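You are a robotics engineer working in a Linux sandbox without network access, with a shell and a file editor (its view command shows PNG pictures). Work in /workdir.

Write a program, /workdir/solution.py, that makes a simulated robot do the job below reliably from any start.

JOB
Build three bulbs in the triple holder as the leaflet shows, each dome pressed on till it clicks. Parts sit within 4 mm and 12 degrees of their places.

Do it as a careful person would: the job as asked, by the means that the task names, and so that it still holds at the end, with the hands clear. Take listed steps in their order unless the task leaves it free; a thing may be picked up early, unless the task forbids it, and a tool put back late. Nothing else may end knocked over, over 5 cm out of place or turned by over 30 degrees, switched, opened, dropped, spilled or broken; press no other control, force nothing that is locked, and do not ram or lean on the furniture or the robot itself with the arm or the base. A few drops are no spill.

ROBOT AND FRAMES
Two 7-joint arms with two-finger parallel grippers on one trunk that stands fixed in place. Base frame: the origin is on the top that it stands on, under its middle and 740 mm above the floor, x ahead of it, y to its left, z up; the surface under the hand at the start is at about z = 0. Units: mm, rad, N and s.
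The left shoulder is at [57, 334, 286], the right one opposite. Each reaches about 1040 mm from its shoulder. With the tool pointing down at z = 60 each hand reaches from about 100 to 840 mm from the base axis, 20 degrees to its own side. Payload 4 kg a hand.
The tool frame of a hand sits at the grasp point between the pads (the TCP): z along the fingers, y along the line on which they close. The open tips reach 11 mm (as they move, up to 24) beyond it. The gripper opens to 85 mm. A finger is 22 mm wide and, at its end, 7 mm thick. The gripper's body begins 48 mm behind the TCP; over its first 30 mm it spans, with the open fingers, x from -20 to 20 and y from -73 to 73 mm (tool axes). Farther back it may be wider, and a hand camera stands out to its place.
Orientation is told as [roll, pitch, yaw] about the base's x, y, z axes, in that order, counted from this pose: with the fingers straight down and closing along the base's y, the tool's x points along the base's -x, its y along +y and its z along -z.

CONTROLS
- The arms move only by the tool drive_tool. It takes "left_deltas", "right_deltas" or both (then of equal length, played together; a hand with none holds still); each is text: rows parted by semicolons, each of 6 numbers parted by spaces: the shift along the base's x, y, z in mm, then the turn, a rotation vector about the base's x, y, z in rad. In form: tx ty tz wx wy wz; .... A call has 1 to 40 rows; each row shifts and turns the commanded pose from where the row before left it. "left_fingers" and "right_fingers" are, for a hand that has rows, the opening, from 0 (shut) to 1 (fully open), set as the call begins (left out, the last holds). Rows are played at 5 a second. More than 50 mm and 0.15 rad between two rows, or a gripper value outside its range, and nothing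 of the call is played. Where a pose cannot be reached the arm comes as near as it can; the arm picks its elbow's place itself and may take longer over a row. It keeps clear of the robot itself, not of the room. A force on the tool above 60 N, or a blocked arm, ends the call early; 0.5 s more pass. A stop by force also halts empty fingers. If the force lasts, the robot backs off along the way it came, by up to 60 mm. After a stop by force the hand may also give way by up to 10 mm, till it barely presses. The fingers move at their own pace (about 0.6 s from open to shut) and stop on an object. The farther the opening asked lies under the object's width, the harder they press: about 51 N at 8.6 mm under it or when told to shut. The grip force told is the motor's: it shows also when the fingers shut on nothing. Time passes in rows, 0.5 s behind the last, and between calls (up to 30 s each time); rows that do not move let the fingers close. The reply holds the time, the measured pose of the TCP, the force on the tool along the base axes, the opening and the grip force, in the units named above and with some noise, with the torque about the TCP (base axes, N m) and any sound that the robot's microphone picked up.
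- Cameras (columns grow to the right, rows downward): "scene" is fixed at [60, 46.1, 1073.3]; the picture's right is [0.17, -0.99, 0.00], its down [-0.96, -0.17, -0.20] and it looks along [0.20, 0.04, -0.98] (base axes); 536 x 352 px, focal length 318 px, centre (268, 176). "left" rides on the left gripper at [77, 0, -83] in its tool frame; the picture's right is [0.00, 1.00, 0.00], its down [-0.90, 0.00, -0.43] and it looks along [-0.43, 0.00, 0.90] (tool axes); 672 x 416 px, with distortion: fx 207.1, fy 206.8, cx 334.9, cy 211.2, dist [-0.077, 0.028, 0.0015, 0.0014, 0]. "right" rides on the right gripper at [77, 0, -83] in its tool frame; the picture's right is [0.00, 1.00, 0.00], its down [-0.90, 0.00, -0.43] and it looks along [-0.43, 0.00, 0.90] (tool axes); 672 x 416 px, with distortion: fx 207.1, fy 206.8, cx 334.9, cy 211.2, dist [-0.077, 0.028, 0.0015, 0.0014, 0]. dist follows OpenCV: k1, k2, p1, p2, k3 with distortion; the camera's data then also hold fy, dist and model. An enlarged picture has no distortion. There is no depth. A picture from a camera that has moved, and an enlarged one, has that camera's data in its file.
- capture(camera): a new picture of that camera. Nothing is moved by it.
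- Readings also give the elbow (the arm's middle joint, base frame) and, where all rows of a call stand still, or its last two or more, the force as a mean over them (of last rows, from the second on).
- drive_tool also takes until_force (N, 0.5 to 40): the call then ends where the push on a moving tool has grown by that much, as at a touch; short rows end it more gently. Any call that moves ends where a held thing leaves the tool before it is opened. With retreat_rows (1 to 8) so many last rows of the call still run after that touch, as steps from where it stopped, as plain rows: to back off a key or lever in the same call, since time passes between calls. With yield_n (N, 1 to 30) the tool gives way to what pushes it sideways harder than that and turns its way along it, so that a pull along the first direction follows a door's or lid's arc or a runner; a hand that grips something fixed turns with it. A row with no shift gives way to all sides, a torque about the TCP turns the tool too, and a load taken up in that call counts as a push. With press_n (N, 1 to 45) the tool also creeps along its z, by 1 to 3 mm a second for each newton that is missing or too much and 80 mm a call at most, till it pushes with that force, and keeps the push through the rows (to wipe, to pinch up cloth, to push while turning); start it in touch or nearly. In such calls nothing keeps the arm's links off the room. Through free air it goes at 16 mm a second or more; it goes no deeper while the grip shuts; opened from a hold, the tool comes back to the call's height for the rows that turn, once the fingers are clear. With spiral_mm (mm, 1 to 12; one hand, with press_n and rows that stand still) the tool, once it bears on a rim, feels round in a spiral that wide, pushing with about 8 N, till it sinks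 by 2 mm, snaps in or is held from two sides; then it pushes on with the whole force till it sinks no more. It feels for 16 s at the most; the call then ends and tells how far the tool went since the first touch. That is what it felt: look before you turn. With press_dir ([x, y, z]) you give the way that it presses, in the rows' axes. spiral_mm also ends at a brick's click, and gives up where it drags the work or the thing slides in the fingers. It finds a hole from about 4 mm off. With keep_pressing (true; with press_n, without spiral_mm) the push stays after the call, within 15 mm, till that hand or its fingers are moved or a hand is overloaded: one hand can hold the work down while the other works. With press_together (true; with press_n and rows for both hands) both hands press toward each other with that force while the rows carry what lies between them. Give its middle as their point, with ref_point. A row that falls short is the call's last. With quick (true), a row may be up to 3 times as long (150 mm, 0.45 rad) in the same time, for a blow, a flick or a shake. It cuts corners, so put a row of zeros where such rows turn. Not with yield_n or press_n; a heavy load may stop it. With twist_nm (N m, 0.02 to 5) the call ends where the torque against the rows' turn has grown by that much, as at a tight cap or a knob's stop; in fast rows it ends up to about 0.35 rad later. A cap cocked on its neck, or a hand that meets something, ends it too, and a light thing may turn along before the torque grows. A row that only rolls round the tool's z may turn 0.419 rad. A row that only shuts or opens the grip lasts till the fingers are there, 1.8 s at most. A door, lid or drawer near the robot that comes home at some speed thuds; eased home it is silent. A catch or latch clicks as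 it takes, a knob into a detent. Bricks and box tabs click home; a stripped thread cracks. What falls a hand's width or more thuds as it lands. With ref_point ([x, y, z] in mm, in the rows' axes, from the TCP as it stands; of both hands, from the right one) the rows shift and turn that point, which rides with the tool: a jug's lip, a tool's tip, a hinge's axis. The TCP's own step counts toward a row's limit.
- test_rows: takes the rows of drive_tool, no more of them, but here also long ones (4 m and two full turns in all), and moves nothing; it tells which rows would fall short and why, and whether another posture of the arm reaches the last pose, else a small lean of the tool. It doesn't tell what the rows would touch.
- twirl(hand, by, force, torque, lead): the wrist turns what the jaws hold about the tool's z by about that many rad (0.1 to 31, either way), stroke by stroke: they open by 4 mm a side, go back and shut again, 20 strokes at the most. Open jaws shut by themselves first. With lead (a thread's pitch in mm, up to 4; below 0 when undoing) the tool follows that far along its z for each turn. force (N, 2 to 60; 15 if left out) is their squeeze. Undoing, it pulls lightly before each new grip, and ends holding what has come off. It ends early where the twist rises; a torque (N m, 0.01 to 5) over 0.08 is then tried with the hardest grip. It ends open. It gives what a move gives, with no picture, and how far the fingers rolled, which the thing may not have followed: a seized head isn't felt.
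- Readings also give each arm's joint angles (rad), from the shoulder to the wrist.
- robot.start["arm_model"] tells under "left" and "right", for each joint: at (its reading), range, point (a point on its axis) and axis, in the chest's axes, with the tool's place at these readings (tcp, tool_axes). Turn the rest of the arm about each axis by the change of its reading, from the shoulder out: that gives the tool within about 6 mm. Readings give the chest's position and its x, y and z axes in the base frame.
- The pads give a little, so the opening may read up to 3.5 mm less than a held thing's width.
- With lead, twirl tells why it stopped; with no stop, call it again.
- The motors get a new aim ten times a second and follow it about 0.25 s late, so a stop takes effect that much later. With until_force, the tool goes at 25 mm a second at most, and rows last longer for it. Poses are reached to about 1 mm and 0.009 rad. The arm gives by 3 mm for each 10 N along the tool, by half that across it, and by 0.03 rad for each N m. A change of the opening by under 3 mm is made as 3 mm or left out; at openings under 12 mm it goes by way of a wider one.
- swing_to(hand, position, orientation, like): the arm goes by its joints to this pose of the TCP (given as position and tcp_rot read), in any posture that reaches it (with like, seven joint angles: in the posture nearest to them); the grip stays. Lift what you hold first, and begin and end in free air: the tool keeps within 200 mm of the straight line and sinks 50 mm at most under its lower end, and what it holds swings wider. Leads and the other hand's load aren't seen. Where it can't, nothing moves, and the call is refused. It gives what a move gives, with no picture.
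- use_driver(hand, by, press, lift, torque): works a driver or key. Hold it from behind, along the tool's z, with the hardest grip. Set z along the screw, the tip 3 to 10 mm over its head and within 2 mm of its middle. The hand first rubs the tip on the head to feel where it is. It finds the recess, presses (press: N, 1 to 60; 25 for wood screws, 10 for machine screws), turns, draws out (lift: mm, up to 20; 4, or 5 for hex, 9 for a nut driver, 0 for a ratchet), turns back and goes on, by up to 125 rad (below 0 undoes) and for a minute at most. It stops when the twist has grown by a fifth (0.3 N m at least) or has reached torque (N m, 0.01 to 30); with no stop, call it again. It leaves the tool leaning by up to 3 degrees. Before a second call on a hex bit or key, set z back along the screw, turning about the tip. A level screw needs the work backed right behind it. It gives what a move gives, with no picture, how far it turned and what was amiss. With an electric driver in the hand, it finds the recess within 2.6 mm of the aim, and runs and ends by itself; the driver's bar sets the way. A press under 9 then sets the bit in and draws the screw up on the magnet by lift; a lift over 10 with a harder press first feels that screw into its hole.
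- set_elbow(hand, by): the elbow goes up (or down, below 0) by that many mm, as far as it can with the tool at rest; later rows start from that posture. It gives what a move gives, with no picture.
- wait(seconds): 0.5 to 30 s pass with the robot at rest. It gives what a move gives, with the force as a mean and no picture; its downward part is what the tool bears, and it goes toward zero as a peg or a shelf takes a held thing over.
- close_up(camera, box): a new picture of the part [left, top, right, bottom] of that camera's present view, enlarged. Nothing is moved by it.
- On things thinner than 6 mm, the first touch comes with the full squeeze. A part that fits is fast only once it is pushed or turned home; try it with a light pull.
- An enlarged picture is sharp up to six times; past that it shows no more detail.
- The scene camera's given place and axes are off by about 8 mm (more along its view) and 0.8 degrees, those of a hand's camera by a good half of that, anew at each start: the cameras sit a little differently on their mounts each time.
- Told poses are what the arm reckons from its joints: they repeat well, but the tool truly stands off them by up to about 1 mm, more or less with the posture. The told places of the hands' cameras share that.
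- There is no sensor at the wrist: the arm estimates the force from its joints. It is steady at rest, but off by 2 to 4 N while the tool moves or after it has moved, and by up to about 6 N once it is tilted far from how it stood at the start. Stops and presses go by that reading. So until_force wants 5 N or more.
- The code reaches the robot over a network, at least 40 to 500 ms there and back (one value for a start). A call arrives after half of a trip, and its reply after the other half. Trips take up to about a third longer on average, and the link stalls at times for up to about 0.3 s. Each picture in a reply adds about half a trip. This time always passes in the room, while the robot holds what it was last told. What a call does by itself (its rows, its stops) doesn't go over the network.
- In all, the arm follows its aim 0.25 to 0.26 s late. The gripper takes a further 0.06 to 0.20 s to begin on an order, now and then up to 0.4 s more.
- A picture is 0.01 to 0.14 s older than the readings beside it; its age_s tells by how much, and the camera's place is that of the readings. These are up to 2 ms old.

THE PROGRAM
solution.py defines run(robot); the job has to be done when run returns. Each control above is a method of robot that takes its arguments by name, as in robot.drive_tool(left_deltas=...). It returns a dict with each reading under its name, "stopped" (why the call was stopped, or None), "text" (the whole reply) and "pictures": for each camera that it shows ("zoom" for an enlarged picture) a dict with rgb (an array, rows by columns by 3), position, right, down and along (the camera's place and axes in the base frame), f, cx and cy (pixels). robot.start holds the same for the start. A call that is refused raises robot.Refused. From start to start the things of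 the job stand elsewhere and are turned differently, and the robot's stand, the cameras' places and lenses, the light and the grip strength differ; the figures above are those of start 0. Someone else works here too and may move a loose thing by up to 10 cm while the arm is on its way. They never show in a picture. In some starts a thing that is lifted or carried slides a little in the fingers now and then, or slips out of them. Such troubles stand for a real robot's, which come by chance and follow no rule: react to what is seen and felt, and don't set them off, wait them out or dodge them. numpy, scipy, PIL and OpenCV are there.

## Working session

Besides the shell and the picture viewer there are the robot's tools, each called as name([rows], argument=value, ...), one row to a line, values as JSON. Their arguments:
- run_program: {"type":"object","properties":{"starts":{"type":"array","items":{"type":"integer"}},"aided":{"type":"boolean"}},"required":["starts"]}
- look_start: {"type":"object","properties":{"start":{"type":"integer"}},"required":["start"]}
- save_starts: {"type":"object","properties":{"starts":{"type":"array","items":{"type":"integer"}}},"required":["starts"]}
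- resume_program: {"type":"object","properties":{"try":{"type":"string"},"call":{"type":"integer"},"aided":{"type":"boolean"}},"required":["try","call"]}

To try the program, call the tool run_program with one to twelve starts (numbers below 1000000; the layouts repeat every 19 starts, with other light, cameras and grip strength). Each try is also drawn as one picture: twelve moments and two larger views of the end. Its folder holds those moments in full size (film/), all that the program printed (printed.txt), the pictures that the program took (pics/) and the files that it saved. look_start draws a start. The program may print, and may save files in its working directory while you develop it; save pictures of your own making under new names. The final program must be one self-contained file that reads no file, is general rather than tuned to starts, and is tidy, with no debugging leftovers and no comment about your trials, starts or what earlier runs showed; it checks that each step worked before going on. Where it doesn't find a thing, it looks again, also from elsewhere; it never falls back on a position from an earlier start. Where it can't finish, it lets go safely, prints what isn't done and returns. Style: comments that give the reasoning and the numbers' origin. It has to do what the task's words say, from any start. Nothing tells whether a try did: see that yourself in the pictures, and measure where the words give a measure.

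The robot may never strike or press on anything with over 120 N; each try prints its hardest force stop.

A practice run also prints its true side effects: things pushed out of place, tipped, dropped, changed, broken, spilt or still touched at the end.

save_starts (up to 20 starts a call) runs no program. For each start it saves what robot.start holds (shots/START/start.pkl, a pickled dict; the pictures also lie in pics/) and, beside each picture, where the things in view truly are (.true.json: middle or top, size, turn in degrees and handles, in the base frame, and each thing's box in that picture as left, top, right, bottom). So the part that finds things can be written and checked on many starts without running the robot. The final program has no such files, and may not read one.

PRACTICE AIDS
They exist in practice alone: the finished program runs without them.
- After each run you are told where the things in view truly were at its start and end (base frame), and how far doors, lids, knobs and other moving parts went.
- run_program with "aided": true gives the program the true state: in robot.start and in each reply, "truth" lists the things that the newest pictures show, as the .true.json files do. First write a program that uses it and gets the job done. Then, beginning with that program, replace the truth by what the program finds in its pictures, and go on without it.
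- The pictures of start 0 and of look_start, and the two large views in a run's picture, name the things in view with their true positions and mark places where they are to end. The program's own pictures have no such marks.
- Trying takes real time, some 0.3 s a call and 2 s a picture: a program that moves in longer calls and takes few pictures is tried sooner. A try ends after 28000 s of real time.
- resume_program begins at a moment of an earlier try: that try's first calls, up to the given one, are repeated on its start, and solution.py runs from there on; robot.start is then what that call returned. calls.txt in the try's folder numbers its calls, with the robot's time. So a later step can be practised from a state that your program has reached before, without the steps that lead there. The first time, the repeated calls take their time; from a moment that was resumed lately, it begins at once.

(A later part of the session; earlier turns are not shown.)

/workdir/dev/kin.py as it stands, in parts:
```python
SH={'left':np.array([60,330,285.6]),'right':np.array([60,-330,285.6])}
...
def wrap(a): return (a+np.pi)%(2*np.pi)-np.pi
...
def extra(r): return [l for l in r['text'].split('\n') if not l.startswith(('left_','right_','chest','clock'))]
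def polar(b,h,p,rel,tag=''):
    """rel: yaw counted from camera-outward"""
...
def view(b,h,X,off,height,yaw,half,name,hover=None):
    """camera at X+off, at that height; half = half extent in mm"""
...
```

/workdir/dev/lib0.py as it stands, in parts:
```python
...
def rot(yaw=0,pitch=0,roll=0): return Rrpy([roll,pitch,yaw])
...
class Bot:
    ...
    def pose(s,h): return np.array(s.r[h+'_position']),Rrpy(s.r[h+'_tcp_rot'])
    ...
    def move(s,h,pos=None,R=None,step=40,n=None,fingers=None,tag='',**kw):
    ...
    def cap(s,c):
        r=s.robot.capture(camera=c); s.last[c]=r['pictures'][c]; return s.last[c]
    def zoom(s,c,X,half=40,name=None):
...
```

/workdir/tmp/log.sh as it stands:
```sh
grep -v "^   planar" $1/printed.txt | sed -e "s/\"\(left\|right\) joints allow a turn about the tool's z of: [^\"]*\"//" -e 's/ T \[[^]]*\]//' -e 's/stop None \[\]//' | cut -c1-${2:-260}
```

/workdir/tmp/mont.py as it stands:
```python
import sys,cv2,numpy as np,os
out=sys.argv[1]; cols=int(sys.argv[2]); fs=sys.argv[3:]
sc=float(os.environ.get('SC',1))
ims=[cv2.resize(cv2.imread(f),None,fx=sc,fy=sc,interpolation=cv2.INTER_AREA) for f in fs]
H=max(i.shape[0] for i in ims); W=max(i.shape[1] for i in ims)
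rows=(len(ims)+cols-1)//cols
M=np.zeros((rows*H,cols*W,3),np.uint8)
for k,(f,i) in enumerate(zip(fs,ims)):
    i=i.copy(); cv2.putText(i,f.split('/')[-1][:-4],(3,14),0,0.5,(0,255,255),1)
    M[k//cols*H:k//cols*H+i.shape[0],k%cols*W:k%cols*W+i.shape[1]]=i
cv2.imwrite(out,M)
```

View /workdir/tmp/a.png

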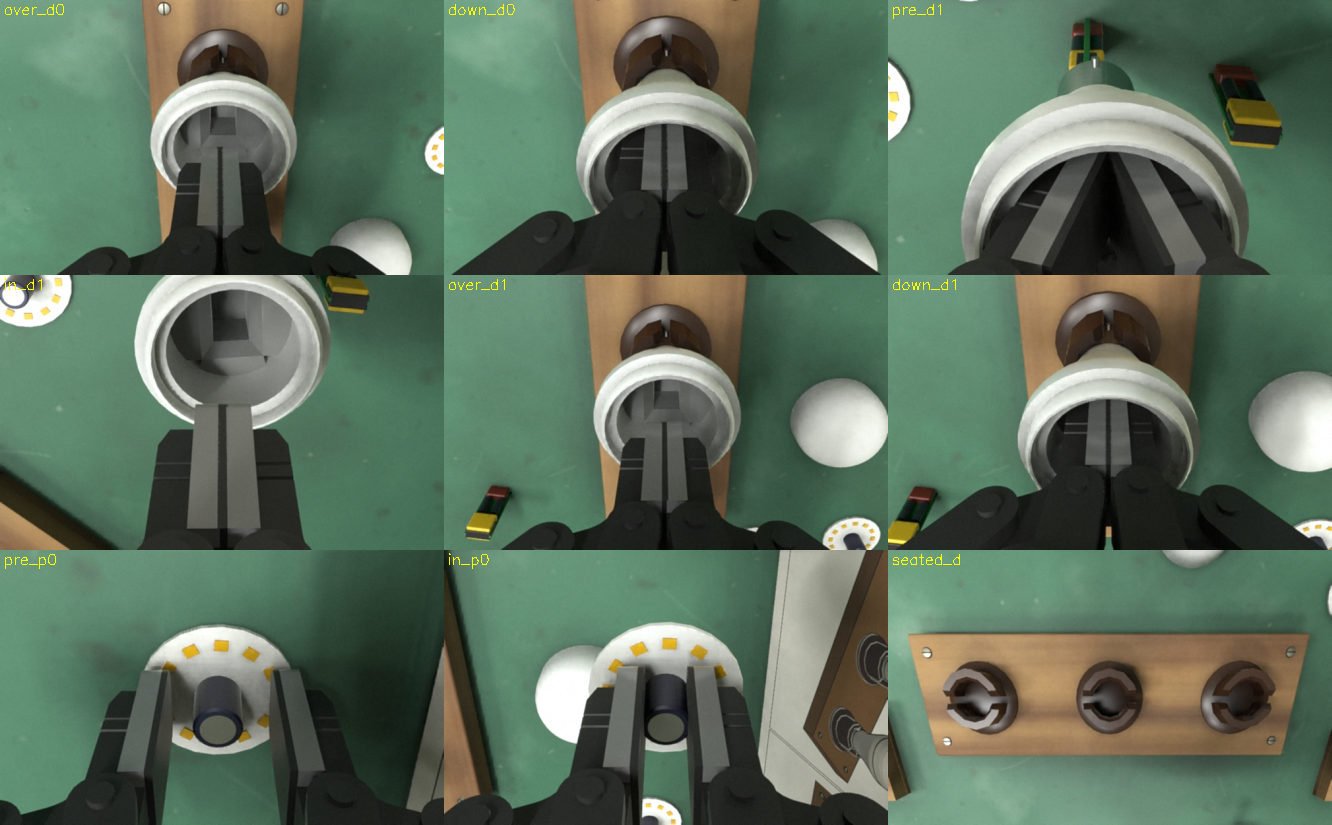

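```bash
cd /workdir
grep -n " 56.5 s" runs/008_start0/calls.txt; cat > dev/e6.py <<'E'
def opening(b,h,mm,n=4): b.move(h,n=n,fingers=mm/85.2)
def go(b,h,p,yaw):
    az=np.arctan2(p[1]-SH[h][1],p[0]-SH[h][0]); polar(b,h,p,wrap(yaw-az-np.pi))
def inhand(b,h,name,dz=20,half=75):
    p,R=b.pose(h); b.zoom(h,p+R[:,2]*dz,half,name)
def ex(b): print('    X',extra(b.r))
S=[np.array([299.5,-75.5+90*k]) for k in(1,0,-1)]
def run(robot):
    b=Bot(robot); h='left'
    b.cmd[h]=(b.cmd[h][0],rot(np.pi))
    def th(tag):
        r=robot.capture(camera='scene'); print('TRUTH',tag,r['clock'],[(t['centre'],t['tilt']) for t in r['truth'] if 'housing' in t['name'] and 'bulb' in t['name']])
    th('start')
    go(b,h,(215,-30,165),np.radians(172)); th('half')
    go(b,h,(138,12,150),np.radians(172)); th('above'); b.cap(h)
    opening(b,h,66); th('opened')
    b.move(h,(138,12,120)); th('120')
    b.move(h,(138,12,100)); th('100'); b.cap(h)
    b.move(h,(138,12,170))
    polar(b,h,(400,450,250),0)
    h='right'
    for k,(x,y,yaw) in enumerate(((440,-289,226),(467,-334,129))):
        go(b,h,(x,y,150),np.radians(yaw)); opening(b,h,24); b.move(h,(x,y,80)); b.move(h,(x,y,54),step=10); inhand(b,h,f'pre_d{k}',30,45); opening(b,h,0); b.move(h,(x,y,170)); inhand(b,h,f'in_d{k}',30,45)
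        go(b,h,(*S[k],170),np.radians(270)); b.move(h,(*S[k],140)); inhand(b,h,f'over_d{k}',40,70)
        b.move(h,(*S[k],(111,100)[k]),step=3,until_force=8); ex(b); inhand(b,h,f'down_d{k}',20,70)
        b.move(h,(*S[k],111)); opening(b,h,13.5); ex(b); b.move(h,(*S[k],170),step=10)
    view(b,h,np.array([*S[1],70]),(0,0),260,np.pi,40,'seated_d')
    view(b,h,np.array([*S[1],70]),(60,0),220,np.pi,40,'seated_d2')
    for k,(x,y) in enumerate(((450,-43),(367,-245))):
        go(b,h,(x,y,150),np.radians(270 if k==0 else 200)); opening(b,h,26); b.move(h,(x,y,50)); b.move(h,(x,y,29),step=10); opening(b,h,0); b.move(h,(x,y,150)); inhand(b,h,f'in_p{k}',25,55)
        go(b,h,(*S[k],150),np.radians(220)); b.move(h,(*S[k],130)); inhand(b,h,f'over_p{k}',30,70)
        b.move(h,(*S[k],108),step=3,until_force=8); ex(b); opening(b,h,20); b.move(h,(*S[k],150))
    view(b,h,np.array([*S[1],70]),(0,0),260,np.pi,40,'seated_p')
    view(b,h,np.array([*S[1],90]),(77,0),210,np.pi,40,'seated_p2')
    polar(b,h,(400,-400,250),0)
    h='left'
    for k,(x,y) in enumerate(((439,335),(428,140))):
        go(b,h,(x,y,160),np.radians((180,90,90)[k])); opening(b,h,66); b.move(h,(x,y,50)); b.move(h,(x,y,24),step=10); inhand(b,h,f'pre_m{k}',10); opening(b,h,0); b.move(h,(x,y,160)); inhand(b,h,f'in_m{k}',10)
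        go(b,h,(*S[k],160),np.radians(180)); b.move(h,(*S[k],130)); inhand(b,h,f'over_m{k}',20,90)
        b.move(h,(*S[k],100),step=2,until_force=8); ex(b); inhand(b,h,f'touch_m{k}',20,90)
        for f in ((10,15,20,25,30,35,40,45),(45,))[k]:
            b.move(h,n=10,press_n=f); ex(b)
        inhand(b,h,f'down_m{k}',20,90)
        opening(b,h,66); b.move(h,(*S[k],160))
    view(b,h,np.array([*S[1],70]),(150,0),240,np.pi,70,'seated_m')
    polar(b,h,(400,450,250),0)
E
cat dev/lib0.py dev/kin.py dev/e6.py > solution.py
```

```text
34:34 56.5 s drive_tool
```

resume_program(try="runs/008_start0", call=34, aided=true)

```text
start 0: the program crashed; ended at 57 s after 1 calls; force stops 0; side effects: none; picture: runs/009_start0/film.png
truly, at the start (base frame, mm): bulb housing middle [440.0, 64.0, 35.0], turned 79.0 degrees; lamp driver middle [440.0, -289.0, 19.0], turned -134.0 degrees; diode plate middle [450.0, -43.0, 8.0], turned -94.0 degrees; bulb housing middle [138.0, 12.0, 35.0], turned -98.0 degrees; lamp driver middle [467.0, -334.0, 19.0], turned -51.0 degrees; diode plate middle [367.0, -245.0, 8.0], turned -12.0 degrees; bulb housing middle [521.0, 177.0, 35.0], turned -133.0 degrees; diode plate middle [438.0, -236.0, 8.0], turned 152.0 degrees; bulb dome middle [406.0, -130.0, 16.0], turned 134.0 degrees; bulb dome middle [428.0, 140.0, 16.0], turned -179.0 degrees; bulb dome middle [439.0, 335.0, 16.0], turned 93.0 degrees; leaflet middle [601.0, -101.0, 133.0], turned -91.0 degrees; housing board middle [260.0, 220.0, 11.0], turned -90.0 degrees; driver board block middle [250.0, -350.0, 9.0], turned -90.0 degrees
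truly, at the end (base frame, mm): bulb housing middle [300.0, 15.0, 59.0], turned -90.0 degrees; lamp driver middle [440.0, -289.0, 19.0], turned -134.0 degrees; diode plate middle [450.0, -43.0, 8.0], turned -94.0 degrees; bulb housing middle [138.0, 12.0, 35.0], turned -98.0 degrees; lamp driver middle [467.0, -334.0, 19.0], turned -51.0 degrees; diode plate middle [367.0, -245.0, 8.0], turned -12.0 degrees; bulb housing middle [300.0, -75.0, 59.0], turned -90.0 degrees; lamp driver middle [185.0, -191.0, 19.0], turned 170.0 degrees; diode plate middle [438.0, -236.0, 8.0], turned 152.0 degrees; bulb dome middle [406.0, -130.0, 16.0], turned 134.0 degrees; bulb dome middle [428.0, 140.0, 16.0], turned -179.0 degrees; bulb dome middle [439.0, 335.0, 16.0], turned 93.0 degrees; leaflet middle [601.0, -101.0, 133.0], turned -91.0 degrees; driver board block middle [250.0, -350.0, 9.0], turned -90.0 degrees; housing board middle [260.0, 220.0, 11.0], turned -90.0 degrees
Traceback (most recent call last):
  File "solution.py", line 123, in run
    th('start')
    ~~^^^^^^^^^
  File "solution.py", line 122, in th
    r=robot.capture(camera='scene'); print('TRUTH',tag,r['clock'],[(t['centre'],t['tilt']) for t in r['truth'] if 'housing' in t['name'] and 'bulb' in t['name']])
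                                                       ~^^^^^^^^^
KeyError: 'clock'
```

```bash
cd /workdir; sed -i "s/tag,r\['clock'\],/tag,/" dev/e6.py; cat dev/lib0.py dev/kin.py dev/e6.py > solution.py
```

```text
(no output)
```

resume_program(try="runs/008_start0", call=34, aided=true)

```text
start 0: the program ran to its end; ended at 243 s after 158 calls; force stops 0; side effects: none; picture: runs/010_start0/film.png
truly, at the start (base frame, mm): bulb housing middle [440.0, 64.0, 35.0], turned 79.0 degrees; lamp driver middle [440.0, -289.0, 19.0], turned -134.0 degrees; diode plate middle [450.0, -43.0, 8.0], turned -94.0 degrees; bulb housing middle [138.0, 12.0, 35.0], turned -98.0 degrees; lamp driver middle [467.0, -334.0, 19.0], turned -51.0 degrees; diode plate middle [367.0, -245.0, 8.0], turned -12.0 degrees; bulb housing middle [521.0, 177.0, 35.0], turned -133.0 degrees; diode plate middle [438.0, -236.0, 8.0], turned 152.0 degrees; bulb dome middle [406.0, -130.0, 16.0], turned 134.0 degrees; bulb dome middle [428.0, 140.0, 16.0], turned -179.0 degrees; bulb dome middle [439.0, 335.0, 16.0], turned 93.0 degrees; leaflet middle [601.0, -101.0, 133.0], turned -91.0 degrees; housing board middle [260.0, 220.0, 11.0], turned -90.0 degrees; driver board block middle [250.0, -350.0, 9.0], turned -90.0 degrees
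truly, at the end (base frame, mm): bulb housing middle [300.0, 15.0, 59.0], turned -89.0 degrees; bulb housing middle [88.0, -81.0, 20.0], turned -56.0 degrees; bulb housing middle [300.0, -75.0, 59.0], turned -88.0 degrees; lamp driver middle [185.0, -191.0, 19.0], turned 170.0 degrees; diode plate middle [438.0, -236.0, 8.0], turned 152.0 degrees; bulb dome middle [406.0, -130.0, 16.0], turned 134.0 degrees; bulb dome middle [300.0, -75.0, 105.0], turned -92.0 degrees; bulb dome middle [301.0, 15.0, 105.0], turned 99.0 degrees; driver board block middle [250.0, -350.0, 9.0], turned -90.0 degrees; housing board middle [260.0, 220.0, 11.0], turned -90.0 degrees; leaflet middle [601.0, -101.0, 133.0], turned -91.0 degrees
13, 0.11] gap 51.2 50.1 stop None []
   TEXT: ["left joints allow a turn about the tool's z of: [5.061, -2.967]", "stopped in row 10 (left hand): the force on the tool changed by as much as was asked; the commanded pose now lies on the row's line, as far along as the tool got"] [0.983, 0.599, -0.079, 1.696, 0.058, 0.852, -1.087]
 ->[299.5 -75.5 100. ] t 229.9 left [299.0, -76.0, 116.8] [-0.002, -0.002, 3.142] F [-1.3, 0.7, 1.4] T [-0.03, -0.17, 0.12] gap 51.6 49.6 stop stopped in row 10 (left hand): the force on the tool changed by as much as was asked; the commanded pose now lies on the row's line, as far along as the tool got []
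    X ["left joints allow a turn about the tool's z of: [5.061, -2.967]", "stopped in row 10 (left hand): the force on the tool changed by as much as was asked; the commanded pose now lies on the row's line, as far along as the tool got"]
   TEXT: ["left joints allow a turn about the tool's z of: [5.061, -2.967]"] [0.991, 0.613, -0.07, 1.703, 0.066, 0.826, -1.094]
 ->[299.  -76.  116.8] t 232.9 left [301.7, -76.4, 108.5] [-0.001, 0.009, -3.14] F [-5.3, 9.1, 44.3] T [0.78, -0.13, 0.12] gap 52.0 50.5 stop None []
    X ["left joints allow a turn about the tool's z of: [5.061, -2.967]"]
 ->[301.7 -76.4 108.5] t 235.8 left [301.4, -75.4, 109.7] [-0.003, 0.009, -3.14] F [-1.7, 0.3, 0.6] T [0.07, -0.25, 0.1] gap 66.0 0.0 stop None []
   TEXT: ["left joints allow a turn about the tool's z of: [5.061, -2.967]"] [0.988, 0.562, -0.077, 1.688, 0.054, 0.894, -1.089]
 ->[299.5 -75.5 160. ] t 236.8 left [296.3, -74.0, 136.1] [0.0, 0.0, -3.14] F [-0.8, 0.3, 1.5] T [-0.02, -0.17, -0.05] gap 66.0 0.1 stop None []
polar [372.5 -75.5 157. ] t 238.0 left [373.5, -75.7, 156.4] [-0.002, -0.004, 3.135] F [-0.9, 0.4, 1.3] T [-0.06, -0.1, -0.04] gap 66.0 0.1 stop None []
   planar [ 0.91  0.62 -0.    1.5   0.    1.03 -0.91] got [0.866, 0.623, -0.073, 1.491, 0.049, 1.031, -0.942] [223.0, 147.0, 628.1] ["left joints allow a turn about the tool's z of: [4.712, -2.967]"]
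 ->[372.5 -75.5 157. ] t 238.8 left [373.1, -75.5, 156.5] [-0.002, 0.0, 3.135] F [-0.8, 0.3, 1.4] T [-0.05, -0.09, -0.02] gap 66.0 0.1 stop None []
polar [400. 450. 250.] t 243.3 left [400.1, 449.9, 249.9] [-0.002, 0.0, -2.808] F [-0.8, -0.4, 0.9] T [0.13, -0.09, 0.03] gap 66.0 0.1 stop None []
   planar [-0.34  0.19 -0.    1.84  0.    1.11  0.  ] got [-0.187, 0.187, 0.183, 1.847, -0.037, 1.112, 0.052] [137.0, 350.0, 699.1] ["left joints allow a turn about the tool's z of: [3.142, -4.363]"]
```

```bash
cd /workdir; P=runs/010_start0; sh tmp/log.sh $P 200 | grep -v TEXT | sed -e "s/stop stopped in row \([0-9]*\).*/STOP \1/" -e 's/"stopped in row.*//' | grep -v "X \[\]\|X \[, $" | grep -n "TRUTH\|X \|STOP\|\[299\|\[30[01]\|\[298\|138"| cut -c1-170 | head -90;  SC=0.66 python3 tmp/mont.py tmp/a.png 3 $P/{pre,in,over,down}_d0.png $P/seated_d.png $P/seated_d2.png $P/over_p1.png $P/seated_p.png $P/seated_p2.png $P/{in,touch,down}_m1.png
```

```text
1:TRUTH start [([300.0, 15.0, 59.0], 0), ([138.0, 12.0, 35.0], 0), ([300.0, -75.0, 59.0], 0)]
3:TRUTH half [([300.0, 15.0, 59.0], 0), ([138.0, 12.0, 35.0], 0), ([300.0, -75.0, 59.0], 0)]
4:polar [138.  12. 150.] t 59.3 left [137.9, 11.8, 149.8] [-0.002, 0.005, 3.009] F [-1.1, 0.7, -0.2] gap 66.4 0.1 
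5:TRUTH above [([300.0, 15.0, 59.0], 0), ([138.0, 12.0, 35.0], 0), ([300.0, -75.0, 59.0], 0)]
6: ->[138.  12. 150.] t 61.1 left [138.0, 11.5, 149.9] [-0.004, 0.002, 3.011] F [-1.0, 0.4, 0.0] gap 66.4 0.1 
7:TRUTH opened [([300.0, 15.0, 59.0], 0), ([138.0, 12.0, 35.0], 0), ([300.0, -75.0, 59.0], 0)]
8: ->[138.  12. 120.] t 62.2 left [138.0, 11.7, 119.4] [-0.004, 0.002, 3.011] F [-1.0, 0.1, 1.2] gap 66.4 0.1 
9:TRUTH 120 [([300.0, 15.0, 59.0], 0), ([87.0, -76.0, 22.0], 70), ([300.0, -75.0, 59.0], 0)]
10: ->[138.  12. 100.] t 63.2 left [137.8, 11.5, 99.3] [-0.004, 0.002, 3.011] F [-1.6, -0.3, 0.2] gap 66.4 0.1 
11:TRUTH 100 [([300.0, 15.0, 59.0], 0), ([88.0, -81.0, 20.0], 74), ([300.0, -75.0, 59.0], 0)]
12: ->[138.  12. 170.] t 64.6 left [137.2, 11.6, 169.8] [0.0, 0.003, 3.011] F [0.6, 1.0, 0.8] gap 66.4 0.0 
20:polar [299.5  14.5 170. ] t 81.3 right [299.4, 14.1, 169.7] [0.0, -0.002, -1.573] F [0.7, 0.2, -1.1] gap 10.0 51.2 
21: ->[299.5  14.5 140. ] t 82.2 right [299.0, 13.9, 139.3] [-0.002, -0.002, -1.573] F [-1.5, 0.4, -1.2] gap 10.0 51.1 
22: ->[299.5  14.5 111. ] t 85.1 right [299.9, 14.0, 110.6] [-0.002, 0.0, -1.574] F [0.5, -0.2, -0.3] gap 10.0 50.6 
23: ->[299.5  14.5 111. ] t 86.3 right [299.9, 14.1, 110.6] [-0.002, 0.0, -1.574] F [0.6, -0.2, -0.3] gap 10.0 50.7 
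24: ->[299.5  14.5 111. ] t 87.9 right [299.9, 14.1, 110.5] [-0.002, 0.0, -1.574] F [-0.4, 0.9, -0.5] gap 13.7 0.1 
25: ->[299.5  14.5 170. ] t 89.8 right [299.3, 13.8, 169.8] [-0.002, 0.002, -1.574] F [-1.0, 0.5, -2.9] gap 13.7 0.1 
32:polar [299.5 -75.5 170. ] t 106.6 right [299.8, -76.3, 168.5] [-0.002, 0.0, -1.569] F [0.1, 0.1, -1.0] gap 10.0 51.1 
33: ->[299.5 -75.5 140. ] t 107.4 right [299.9, -76.3, 138.2] [-0.003, 0.0, -1.571] F [-0.6, 0.0, -0.1] gap 10.0 51.7 
34: ->[299.5 -75.5 100. ] t 111.2 right [300.1, -76.1, 105.0] [0.002, 0.0, -1.571] F [-0.4, -2.2, 1.4] gap 10.0 51.0 STOP 14
35: ->[299.5 -75.5 111. ] t 112.4 right [298.8, -75.4, 111.1] [0.002, 0.0, -1.571] F [-0.7, -2.0, -2.0] gap 10.0 51.1 
36: ->[299.5 -75.5 111. ] t 114.5 right [298.9, -75.5, 111.2] [0.002, 0.0, -1.573] F [-0.8, -1.9, -1.8] gap 14.4 0.0 
37: ->[299.5 -75.5 170. ] t 116.4 right [298.9, -75.6, 169.8] [0.003, 0.002, -1.573] F [-1.2, 1.0, -1.0] gap 14.4 0.1 
39: ->[222.5 -75.5 177. ] t 120.4 right [221.9, -75.6, 176.9] [-0.005, 0.003, -3.138] F [1.5, 1.4, -1.0] gap 14.4 0.1 
40:polar [282.5 -75.5 137. ] t 121.9 right [282.2, -76.2, 136.5] [-0.004, 0.002, -3.138] F [-0.2, 0.9, -0.3] gap 14.4 0.1 
41: ->[282.5 -75.5 137. ] t 122.7 right [281.8, -76.1, 136.8] [-0.005, 0.003, -3.138] F [-0.3, 0.9, -0.3] gap 14.4 0.0 
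48:polar [299.5  14.5 150. ] t 136.2 right [298.8, 14.2, 149.8] [-0.002, 0.0, -2.442] F [1.1, 0.6, -1.3] gap 12.3 51.3 
49: ->[299.5  14.5 130. ] t 137.0 right [299.1, 14.5, 129.6] [-0.002, -0.001, -2.438] F [0.4, -0.5, -0.8] gap 12.3 50.9 
50: ->[299.5  14.5 108. ] t 139.3 right [299.2, 14.9, 118.9] [-0.002, 0.0, -2.438] F [0.3, 0.4, 0.1] gap 12.3 50.4 STOP 7
51: ->[299.2  14.9 118.9] t 141.0 right [299.2, 14.5, 118.9] [-0.003, 0.0, -2.444] F [0.8, 0.4, -1.4] gap 19.6 0.0 
52: ->[299.5  14.5 150. ] t 141.8 right [298.6, 13.7, 149.9] [-0.003, 0.002, -2.444] F [0.6, 1.2, -1.3] gap 19.6 0.0 
59:polar [299.5 -75.5 150. ] t 154.2 right [300.2, -76.6, 150.2] [-0.004, 0.003, -2.449] F [-0.7, -0.2, -0.6] gap 12.0 50.3 
60: ->[299.5 -75.5 130. ] t 155.0 right [299.6, -76.3, 129.6] [-0.004, 0.003, -2.449] F [-0.7, 0.6, -0.3] gap 12.0 50.2 
61: ->[299.5 -75.5 108. ] t 157.2 right [299.9, -76.6, 119.1] [-0.004, 0.003, -2.449] F [-0.8, -0.1, 1.3] gap 12.0 50.8 STOP 6
62: ->[299.9 -76.6 119.1] t 159.6 right [299.9, -76.6, 119.1] [-0.004, 0.003, -2.449] F [-0.7, 0.2, 0.5] gap 20.0 0.1 
63: ->[299.5 -75.5 150. ] t 160.4 right [298.9, -75.0, 149.6] [-0.004, 0.005, -2.449] F [0.3, 0.5, -0.9] gap 20.0 0.0 
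66:polar [299.5 -75.5 127. ] t 164.8 right [299.8, -75.6, 125.8] [0.002, -0.005, 3.141] F [-1.3, 1.1, 0.6] gap 20.0 0.1 
67: ->[299.5 -75.5 127. ] t 165.6 right [299.4, -75.6, 126.1] [0.002, -0.003, 3.141] F [-1.2, 1.1, 0.5] gap 20.0 0.0 
75:polar [299.5  14.5 160. ] t 182.8 left [299.1, 13.6, 159.3] [0.004, 0.004, -3.14] F [-0.8, -0.9, 1.9] gap 51.2 50.3 
76: ->[299.5  14.5 130. ] t 183.6 left [299.6, 14.1, 129.1] [0.005, 0.002, -3.14] F [-1.0, -0.4, 1.6] gap 51.2 50.8 
77: ->[299.5  14.5 100. ] t 186.5 left [299.7, 14.1, 117.8] [0.0, 0.0, -3.14] F [-1.1, -0.3, 0.7] gap 51.2 51.1 STOP 9
78: ->[299.7  14.1 117.8] t 189.4 left [299.7, 13.4, 117.0] [-0.002, 0.003, -3.138] F [-1.3, 2.0, 9.7] gap 51.6 51.2 
79: ->[299.7  13.4 117. ] t 192.1 left [300.0, 13.5, 116.8] [0.0, 0.003, -3.138] F [-1.8, 2.0, 13.1] gap 51.6 50.5 
80: ->[300.   13.5 116.8] t 194.7 left [300.7, 13.5, 116.2] [0.0, 0.005, -3.138] F [-2.2, 3.0, 19.7] gap 51.6 50.2 
81: ->[300.7  13.5 116.2] t 197.3 left [301.6, 12.8, 115.6] [0.002, 0.005, -3.14] F [-2.5, 3.4, 24.9] gap 51.6 50.4 
82: ->[301.6  12.8 115.6] t 199.9 left [301.8, 12.3, 110.7] [0.005, 0.009, -3.14] F [-2.2, 3.9, 27.3] gap 51.6 50.8 
83: ->[301.8  12.3 110.7] t 202.5 left [302.0, 13.0, 108.2] [-0.005, 0.009, -3.138] F [-2.4, 6.0, 34.2] gap 51.6 51.1 
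84: ->[302.   13.  108.2] t 205.1 left [302.3, 13.0, 108.0] [-0.005, 0.007, -3.138] F [-4.0, 7.0, 40.8] gap 51.6 51.0 
85: ->[302.3  13.  108. ] t 207.7 left [302.2, 13.2, 107.7] [-0.009, 0.009, -3.138] F [-3.7, 8.0, 44.7] gap 51.6 50.5 
86: ->[302.2  13.2 107.7] t 210.7 left [302.4, 13.4, 108.7] [-0.009, 0.009, -3.138] F [-1.3, 0.5, 0.0] gap 66.0 0.1 
87: ->[299.5  14.5 160. ] t 211.7 left [297.3, 14.7, 139.0] [0.004, 0.003, -3.138] F [-0.8, -0.7, 0.5] gap 66.0 0.1 
94:polar [299.5 -75.5 160. ] t 226.1 left [299.0, -75.1, 159.4] [-0.004, 0.0, 3.135] F [-0.3, 0.6, 0.2] gap 51.2 50.6 
95: ->[299.5 -75.5 130. ] t 226.9 left [298.8, -75.1, 128.5] [-0.002, -0.002, 3.142] F [-1.4, -0.6, 0.9] gap 51.2 50.1 
96: ->[299.5 -75.5 100. ] t 229.9 left [299.0, -76.0, 116.8] [-0.002, -0.002, 3.142] F [-1.3, 0.7, 1.4] gap 51.6 49.6 STOP 10
97: ->[299.  -76.  116.8] t 232.9 left [301.7, -76.4, 108.5] [-0.001, 0.009, -3.14] F [-5.3, 9.1, 44.3] gap 52.0 50.5 
98: ->[301.7 -76.4 108.5] t 235.8 left [301.4, -75.4, 109.7] [-0.003, 0.009, -3.14] F [-1.7, 0.3, 0.6] gap 66.0 0.0 
99: ->[299.5 -75.5 160. ] t 236.8 left [296.3, -74.0, 136.1] [0.0, 0.0, -3.14] F [-0.8, 0.3, 1.5] gap 66.0 0.1 
```

View /workdir/tmp/a.png

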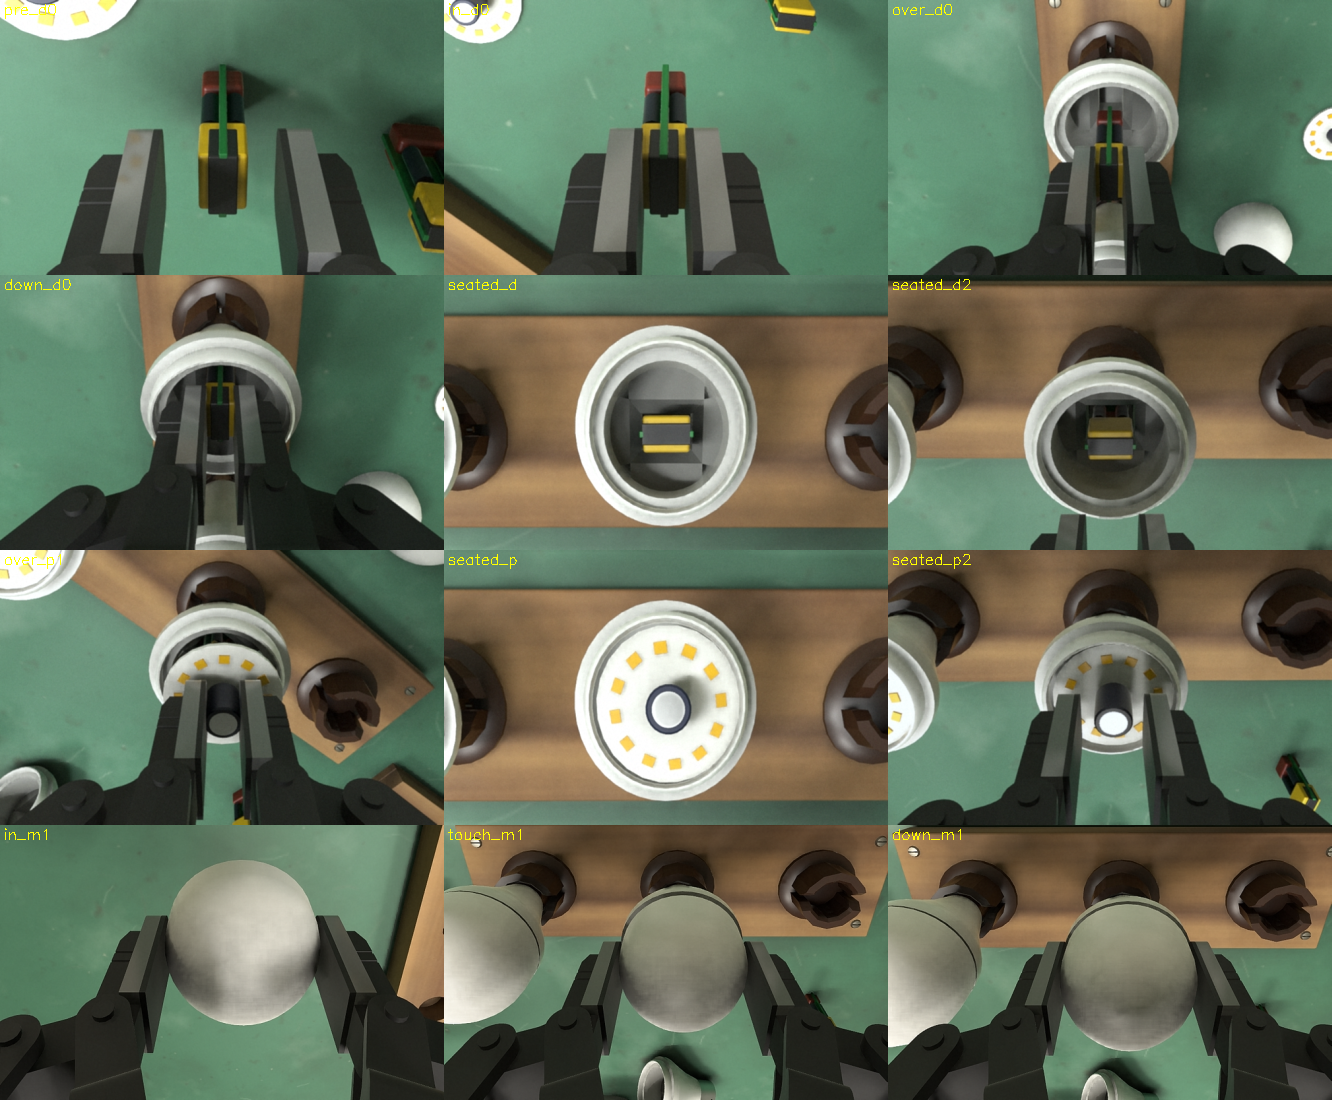

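```bash
cd /workdir
grep -i -n "click\|sound\|thud\|heard" runs/010_start0/printed.txt runs/008_start0/printed.txt | cut -c1-300 | head; ls runs/010_start0/film | head -20; grep -n "236.8\|186.5\|210.7" runs/010_start0/calls.txt
```

```text
00_55s.png
01_59s.png
02_62s.png
03_74s.png
04_88s.png
05_107s.png
06_120s.png
07_141s.png
08_160s.png
09_189s.png
10_211s.png
11_243s.png
151:151 186.5 s drive_tool
164:164 210.7 s drive_tool
187:187 236.8 s drive_tool
```

```bash
cd /workdir; cat > dev/e7.py <<'E'
def opening(b,h,mm,n=4): b.move(h,n=n,fingers=mm/85.2)
def go(b,h,p,yaw):
    az=np.arctan2(p[1]-SH[h][1],p[0]-SH[h][0]); polar(b,h,p,wrap(yaw-az-np.pi))
def inhand(b,h,name,dz=20,half=75):
    p,R=b.pose(h); b.zoom(h,p+R[:,2]*dz,half,name)
def ex(b): print('    X',extra(b.r),[k for k in b.r if not k.startswith(('left','right','chest'))])
S=[np.array([299.5,-75.5+90*k]) for k in(1,0,-1)]
def run(robot):
    b=Bot(robot); h='left'; k=0
    def th(tag):
        r=robot.capture(camera='scene'); print('TRUTH',tag,[(t['centre'],t['tilt'],t['foot_top_z']) for t in r['truth'] if 'dome' in t['name']])
    b.cmd[h]=(b.cmd[h][0],rot(np.pi))
    opening(b,h,66); ex(b); b.move(h,(*S[k],165)); opening(b,h,0); b.move(h,(S[k][0]+40,S[k][1],165)); b.zoom(h,(*S[k],92),35,'rest'); th('rest')
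    b.move(h,(*S[k],160)); b.move(h,(*S[k],130),step=2,until_force=6); ex(b)
    for f in (10,15,20,25,30,35,40,45):
        b.move(h,n=6,press_n=f); ex(b)
    b.move(h,(0,0,30)+b.cmd[h][0]); ex(b)
    b.move(h,(0,0,30)+b.cmd[h][0]); ex(b)
    b.cmd[h]=b.pose(h)
    b.move(h,(S[k][0]+40,S[k][1],165)); b.zoom(h,(*S[k],92),35,'pressed'); th('pressed')
    b.move(h,(S[k][0]+40,S[k][1],250)); b.move(h,(400,300,250)); th('pressed')
E
cat dev/lib0.py dev/kin.py dev/e7.py > solution.py
```

```text
(no output)
```

resume_program(try="runs/010_start0", call=151, aided=true)

```text
start 0: the program ran to its end; ended at 218 s after 26 calls; force stops 0; side effects: none; picture: runs/011_start0/film.png
truly, at the start (base frame, mm): bulb housing middle [440.0, 64.0, 35.0], turned 79.0 degrees; lamp driver middle [440.0, -289.0, 19.0], turned -134.0 degrees; diode plate middle [450.0, -43.0, 8.0], turned -94.0 degrees; bulb housing middle [138.0, 12.0, 35.0], turned -98.0 degrees; lamp driver middle [467.0, -334.0, 19.0], turned -51.0 degrees; diode plate middle [367.0, -245.0, 8.0], turned -12.0 degrees; bulb housing middle [521.0, 177.0, 35.0], turned -133.0 degrees; diode plate middle [438.0, -236.0, 8.0], turned 152.0 degrees; bulb dome middle [406.0, -130.0, 16.0], turned 134.0 degrees; bulb dome middle [428.0, 140.0, 16.0], turned -179.0 degrees; bulb dome middle [439.0, 335.0, 16.0], turned 93.0 degrees; leaflet middle [601.0, -101.0, 133.0], turned -91.0 degrees; housing board middle [260.0, 220.0, 11.0], turned -90.0 degrees; driver board block middle [250.0, -350.0, 9.0], turned -90.0 degrees
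truly, at the end (base frame, mm): bulb housing middle [300.0, 15.0, 59.0], turned -90.0 degrees; bulb housing middle [88.0, -81.0, 20.0], turned -56.0 degrees; diode plate middle [300.0, -75.0, 98.0], turned 7.0 degrees; bulb housing middle [300.0, -75.0, 59.0], turned -90.0 degrees; lamp driver middle [185.0, -191.0, 19.0], turned 170.0 degrees; diode plate middle [438.0, -236.0, 8.0], turned 152.0 degrees; bulb dome middle [406.0, -130.0, 16.0], turned 134.0 degrees; bulb dome middle [428.0, 140.0, 16.0], turned -179.0 degrees; bulb dome middle [300.0, 15.0, 104.0], turned 93.0 degrees; housing board middle [260.0, 220.0, 11.0], turned -90.0 degrees; driver board block middle [250.0, -350.0, 9.0], turned -90.0 degrees; leaflet middle [601.0, -101.0, 133.0], turned -91.0 degrees
9, -0.093, 1.922, 0.056, 0.787, -0.977]
 ->[301.6  11.1 143.4] t 207.1 left [301.7, 10.6, 143.3] [0.012, 0.012, -3.14] F [-1.4, 0.2, 35.0] T [0.59, 0.04, -0.02] gap 0.0 41.7 stop None []
    X ["left joints allow a turn about the tool's z of: [5.061, -3.316]"] ['stopped', 'text', 'clock', 'truth', 'pictures']
   TEXT: ["left joints allow a turn about the tool's z of: [5.061, -3.316]"] [0.853, 0.419, -0.093, 1.922, 0.056, 0.787, -0.979]
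 ->[301.7  10.6 143.3] t 209.0 left [302.0, 9.6, 143.5] [0.014, 0.014, -3.138] F [-1.2, 1.0, 39.0] T [0.57, 0.04, -0.05] gap 0.0 40.9 stop None []
    X ["left joints allow a turn about the tool's z of: [5.061, -3.316]"] ['stopped', 'text', 'clock', 'truth', 'pictures']
   TEXT: ["left joints allow a turn about the tool's z of: [5.061, -3.316]"] [0.852, 0.419, -0.091, 1.92, 0.056, 0.784, -0.977]
 ->[302.    9.6 143.5] t 210.8 left [303.4, 9.1, 143.5] [0.016, 0.014, -3.138] F [-1.8, 1.6, 45.0] T [0.56, 0.04, -0.05] gap 0.0 40.1 stop None []
    X ["left joints allow a turn about the tool's z of: [5.061, -3.316]"] ['stopped', 'text', 'clock', 'truth', 'pictures']
   TEXT: ["left joints allow a turn about the tool's z of: [5.061, -3.316]"] [0.853, 0.401, -0.093, 1.913, 0.056, 0.822, -0.977]
 ->[303.4   9.1 173.5] t 211.6 left [299.3, 14.0, 151.3] [0.002, 0.007, -3.14] F [-0.1, -1.4, 1.4] T [0.26, -0.09, -0.06] gap 0.0 37.5 stop None []
    X ["left joints allow a turn about the tool's z of: [5.061, -3.316]"] ['stopped', 'text', 'clock', 'truth', 'pictures']
 ->[299.3  14.  181.3] t 212.4 left [299.6, 14.8, 182.1] [0.002, 0.007, -3.14] F [0.2, -1.0, 0.0] T [0.16, 0.03, -0.09] gap 0.0 37.1 stop None []
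    X ["left joints allow a turn about the tool's z of: [5.236, -3.316]"] ['stopped', 'text', 'clock', 'truth', 'pictures']
 ->[339.5  14.5 165. ] t 213.4 left [339.4, 14.3, 164.0] [0.002, 0.004, -3.14] F [-0.9, -0.6, -1.1] T [0.02, -0.17, 0.13] gap 0.0 37.4 stop None []
TRUTH pressed [([406.0, -130.0, 16.0], 0, [0.0, 32.0]), ([428.0, 140.0, 16.0], 0, [0.0, 32.0]), ([300.0, 15.0, 104.0], 0, [88.0, 120.0])]
 ->[339.5  14.5 250. ] t 215.2 left [339.1, 14.5, 249.6] [0.003, 0.007, -3.14] F [-1.1, -1.2, -1.1] T [0.13, -0.22, -0.05] gap 0.0 37.4 stop None []
 ->[400. 300. 250.] t 218.1 left [400.3, 298.8, 249.1] [0.002, 0.007, -3.14] F [-0.8, -1.1, 0.7] T [0.13, -0.11, -0.07] gap 0.0 37.7 stop None []
TRUTH pressed [([406.0, -130.0, 16.0], 0, [0.0, 32.0]), ([428.0, 140.0, 16.0], 0, [0.0, 32.0]), ([300.0, 15.0, 104.0], 0, [88.0, 120.0])]
```

```bash
cd /workdir; P=runs/011_start0; sh tmp/log.sh $P 250 | grep -v TEXT | sed -e "s/\['stopped', 'text', 'clock', 'truth', 'pictures'\]//" | grep -v "X \[\] $" | head -20;  python3 tmp/mont.py tmp/a.png 2 $P/rest.png $P/pressed.png
```

```text
 ->[299.6  14.2 117.9] t 188.1 left [299.6, 14.3, 117.9] [0.0, 0.0, -3.14] F [-1.1, -0.4, 0.8] gap 66.0 0.0 
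 ->[299.5  14.5 165. ] t 189.1 left [299.7, 14.8, 165.7] [0.002, 0.001, -3.14] F [-1.6, -0.6, 0.7] gap 66.0 0.0 
 ->[299.5  14.5 165. ] t 191.1 left [299.7, 14.7, 165.5] [0.0, 0.001, -3.14] F [-1.7, -0.6, 0.6] gap 0.0 37.2 
 ->[339.5  14.5 165. ] t 191.9 left [339.3, 14.6, 166.1] [0.002, -0.002, -3.138] F [-0.5, 0.4, 0.9] gap 0.0 37.5 
TRUTH rest [([406.0, -130.0, 16.0], 0, [0.0, 32.0]), ([428.0, 140.0, 16.0], 0, [0.0, 32.0]), ([299.0, 15.0, 105.0], 0, [89.0, 121.0])]
 ->[299.5  14.5 160. ] t 193.5 left [299.3, 14.0, 160.5] [0.0, 0.004, -3.14] F [-0.7, 0.2, 0.1] gap 0.0 37.6 
 ->[299.5  14.5 130. ] t 196.3 left [300.0, 13.6, 145.3] [0.0, 0.0, -3.14] F [-0.3, -1.5, 2.0] gap 0.0 37.2 stop stopped in row 11 (left hand): the force on the tool changed by as much as was asked; the commanded pose now lies on the row's line, as f
    X [, "stopped in row 11 (left hand): the force on the tool changed by as much as was asked; the commanded pose now lies on the row's line, as far along as the tool got"] ['stopped', 'text', 'clock', 'stopped in row 11 (left hand)', 'truth', 'pict
 ->[300.   13.6 145.3] t 198.1 left [300.2, 13.7, 145.0] [0.004, 0.003, -3.14] F [-0.9, -1.6, 9.1] gap 0.0 41.0 
 ->[300.2  13.7 145. ] t 199.9 left [300.2, 12.6, 144.7] [0.005, 0.005, -3.14] F [-0.6, -0.7, 15.0] gap 0.0 40.9 
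 ->[300.2  12.6 144.7] t 201.7 left [301.3, 12.0, 144.7] [0.007, 0.007, -3.14] F [-0.7, -0.5, 20.9] gap 0.0 40.8 
 ->[301.3  12.  144.7] t 203.5 left [301.4, 11.8, 144.6] [0.009, 0.009, -3.14] F [-0.9, -0.1, 25.0] gap 0.0 41.0 
 ->[301.4  11.8 144.6] t 205.3 left [301.6, 11.1, 143.4] [0.011, 0.011, -3.14] F [-1.1, 0.1, 29.0] gap 0.0 41.1 stop None [('heard', 'snap')]
    X [, 'heard: snap'] ['stopped', 'text', 'clock', 'heard', 'truth', 'pictures']
 ->[301.6  11.1 143.4] t 207.1 left [301.7, 10.6, 143.3] [0.012, 0.012, -3.14] F [-1.4, 0.2, 35.0] gap 0.0 41.7 
 ->[301.7  10.6 143.3] t 209.0 left [302.0, 9.6, 143.5] [0.014, 0.014, -3.138] F [-1.2, 1.0, 39.0] gap 0.0 40.9 
 ->[302.    9.6 143.5] t 210.8 left [303.4, 9.1, 143.5] [0.016, 0.014, -3.138] F [-1.8, 1.6, 45.0] gap 0.0 40.1 
 ->[303.4   9.1 173.5] t 211.6 left [299.3, 14.0, 151.3] [0.002, 0.007, -3.14] F [-0.1, -1.4, 1.4] gap 0.0 37.5 
 ->[299.3  14.  181.3] t 212.4 left [299.6, 14.8, 182.1] [0.002, 0.007, -3.14] F [0.2, -1.0, 0.0] gap 0.0 37.1 
 ->[339.5  14.5 165. ] t 213.4 left [339.4, 14.3, 164.0] [0.002, 0.004, -3.14] F [-0.9, -0.6, -1.1] gap 0.0 37.4 
```

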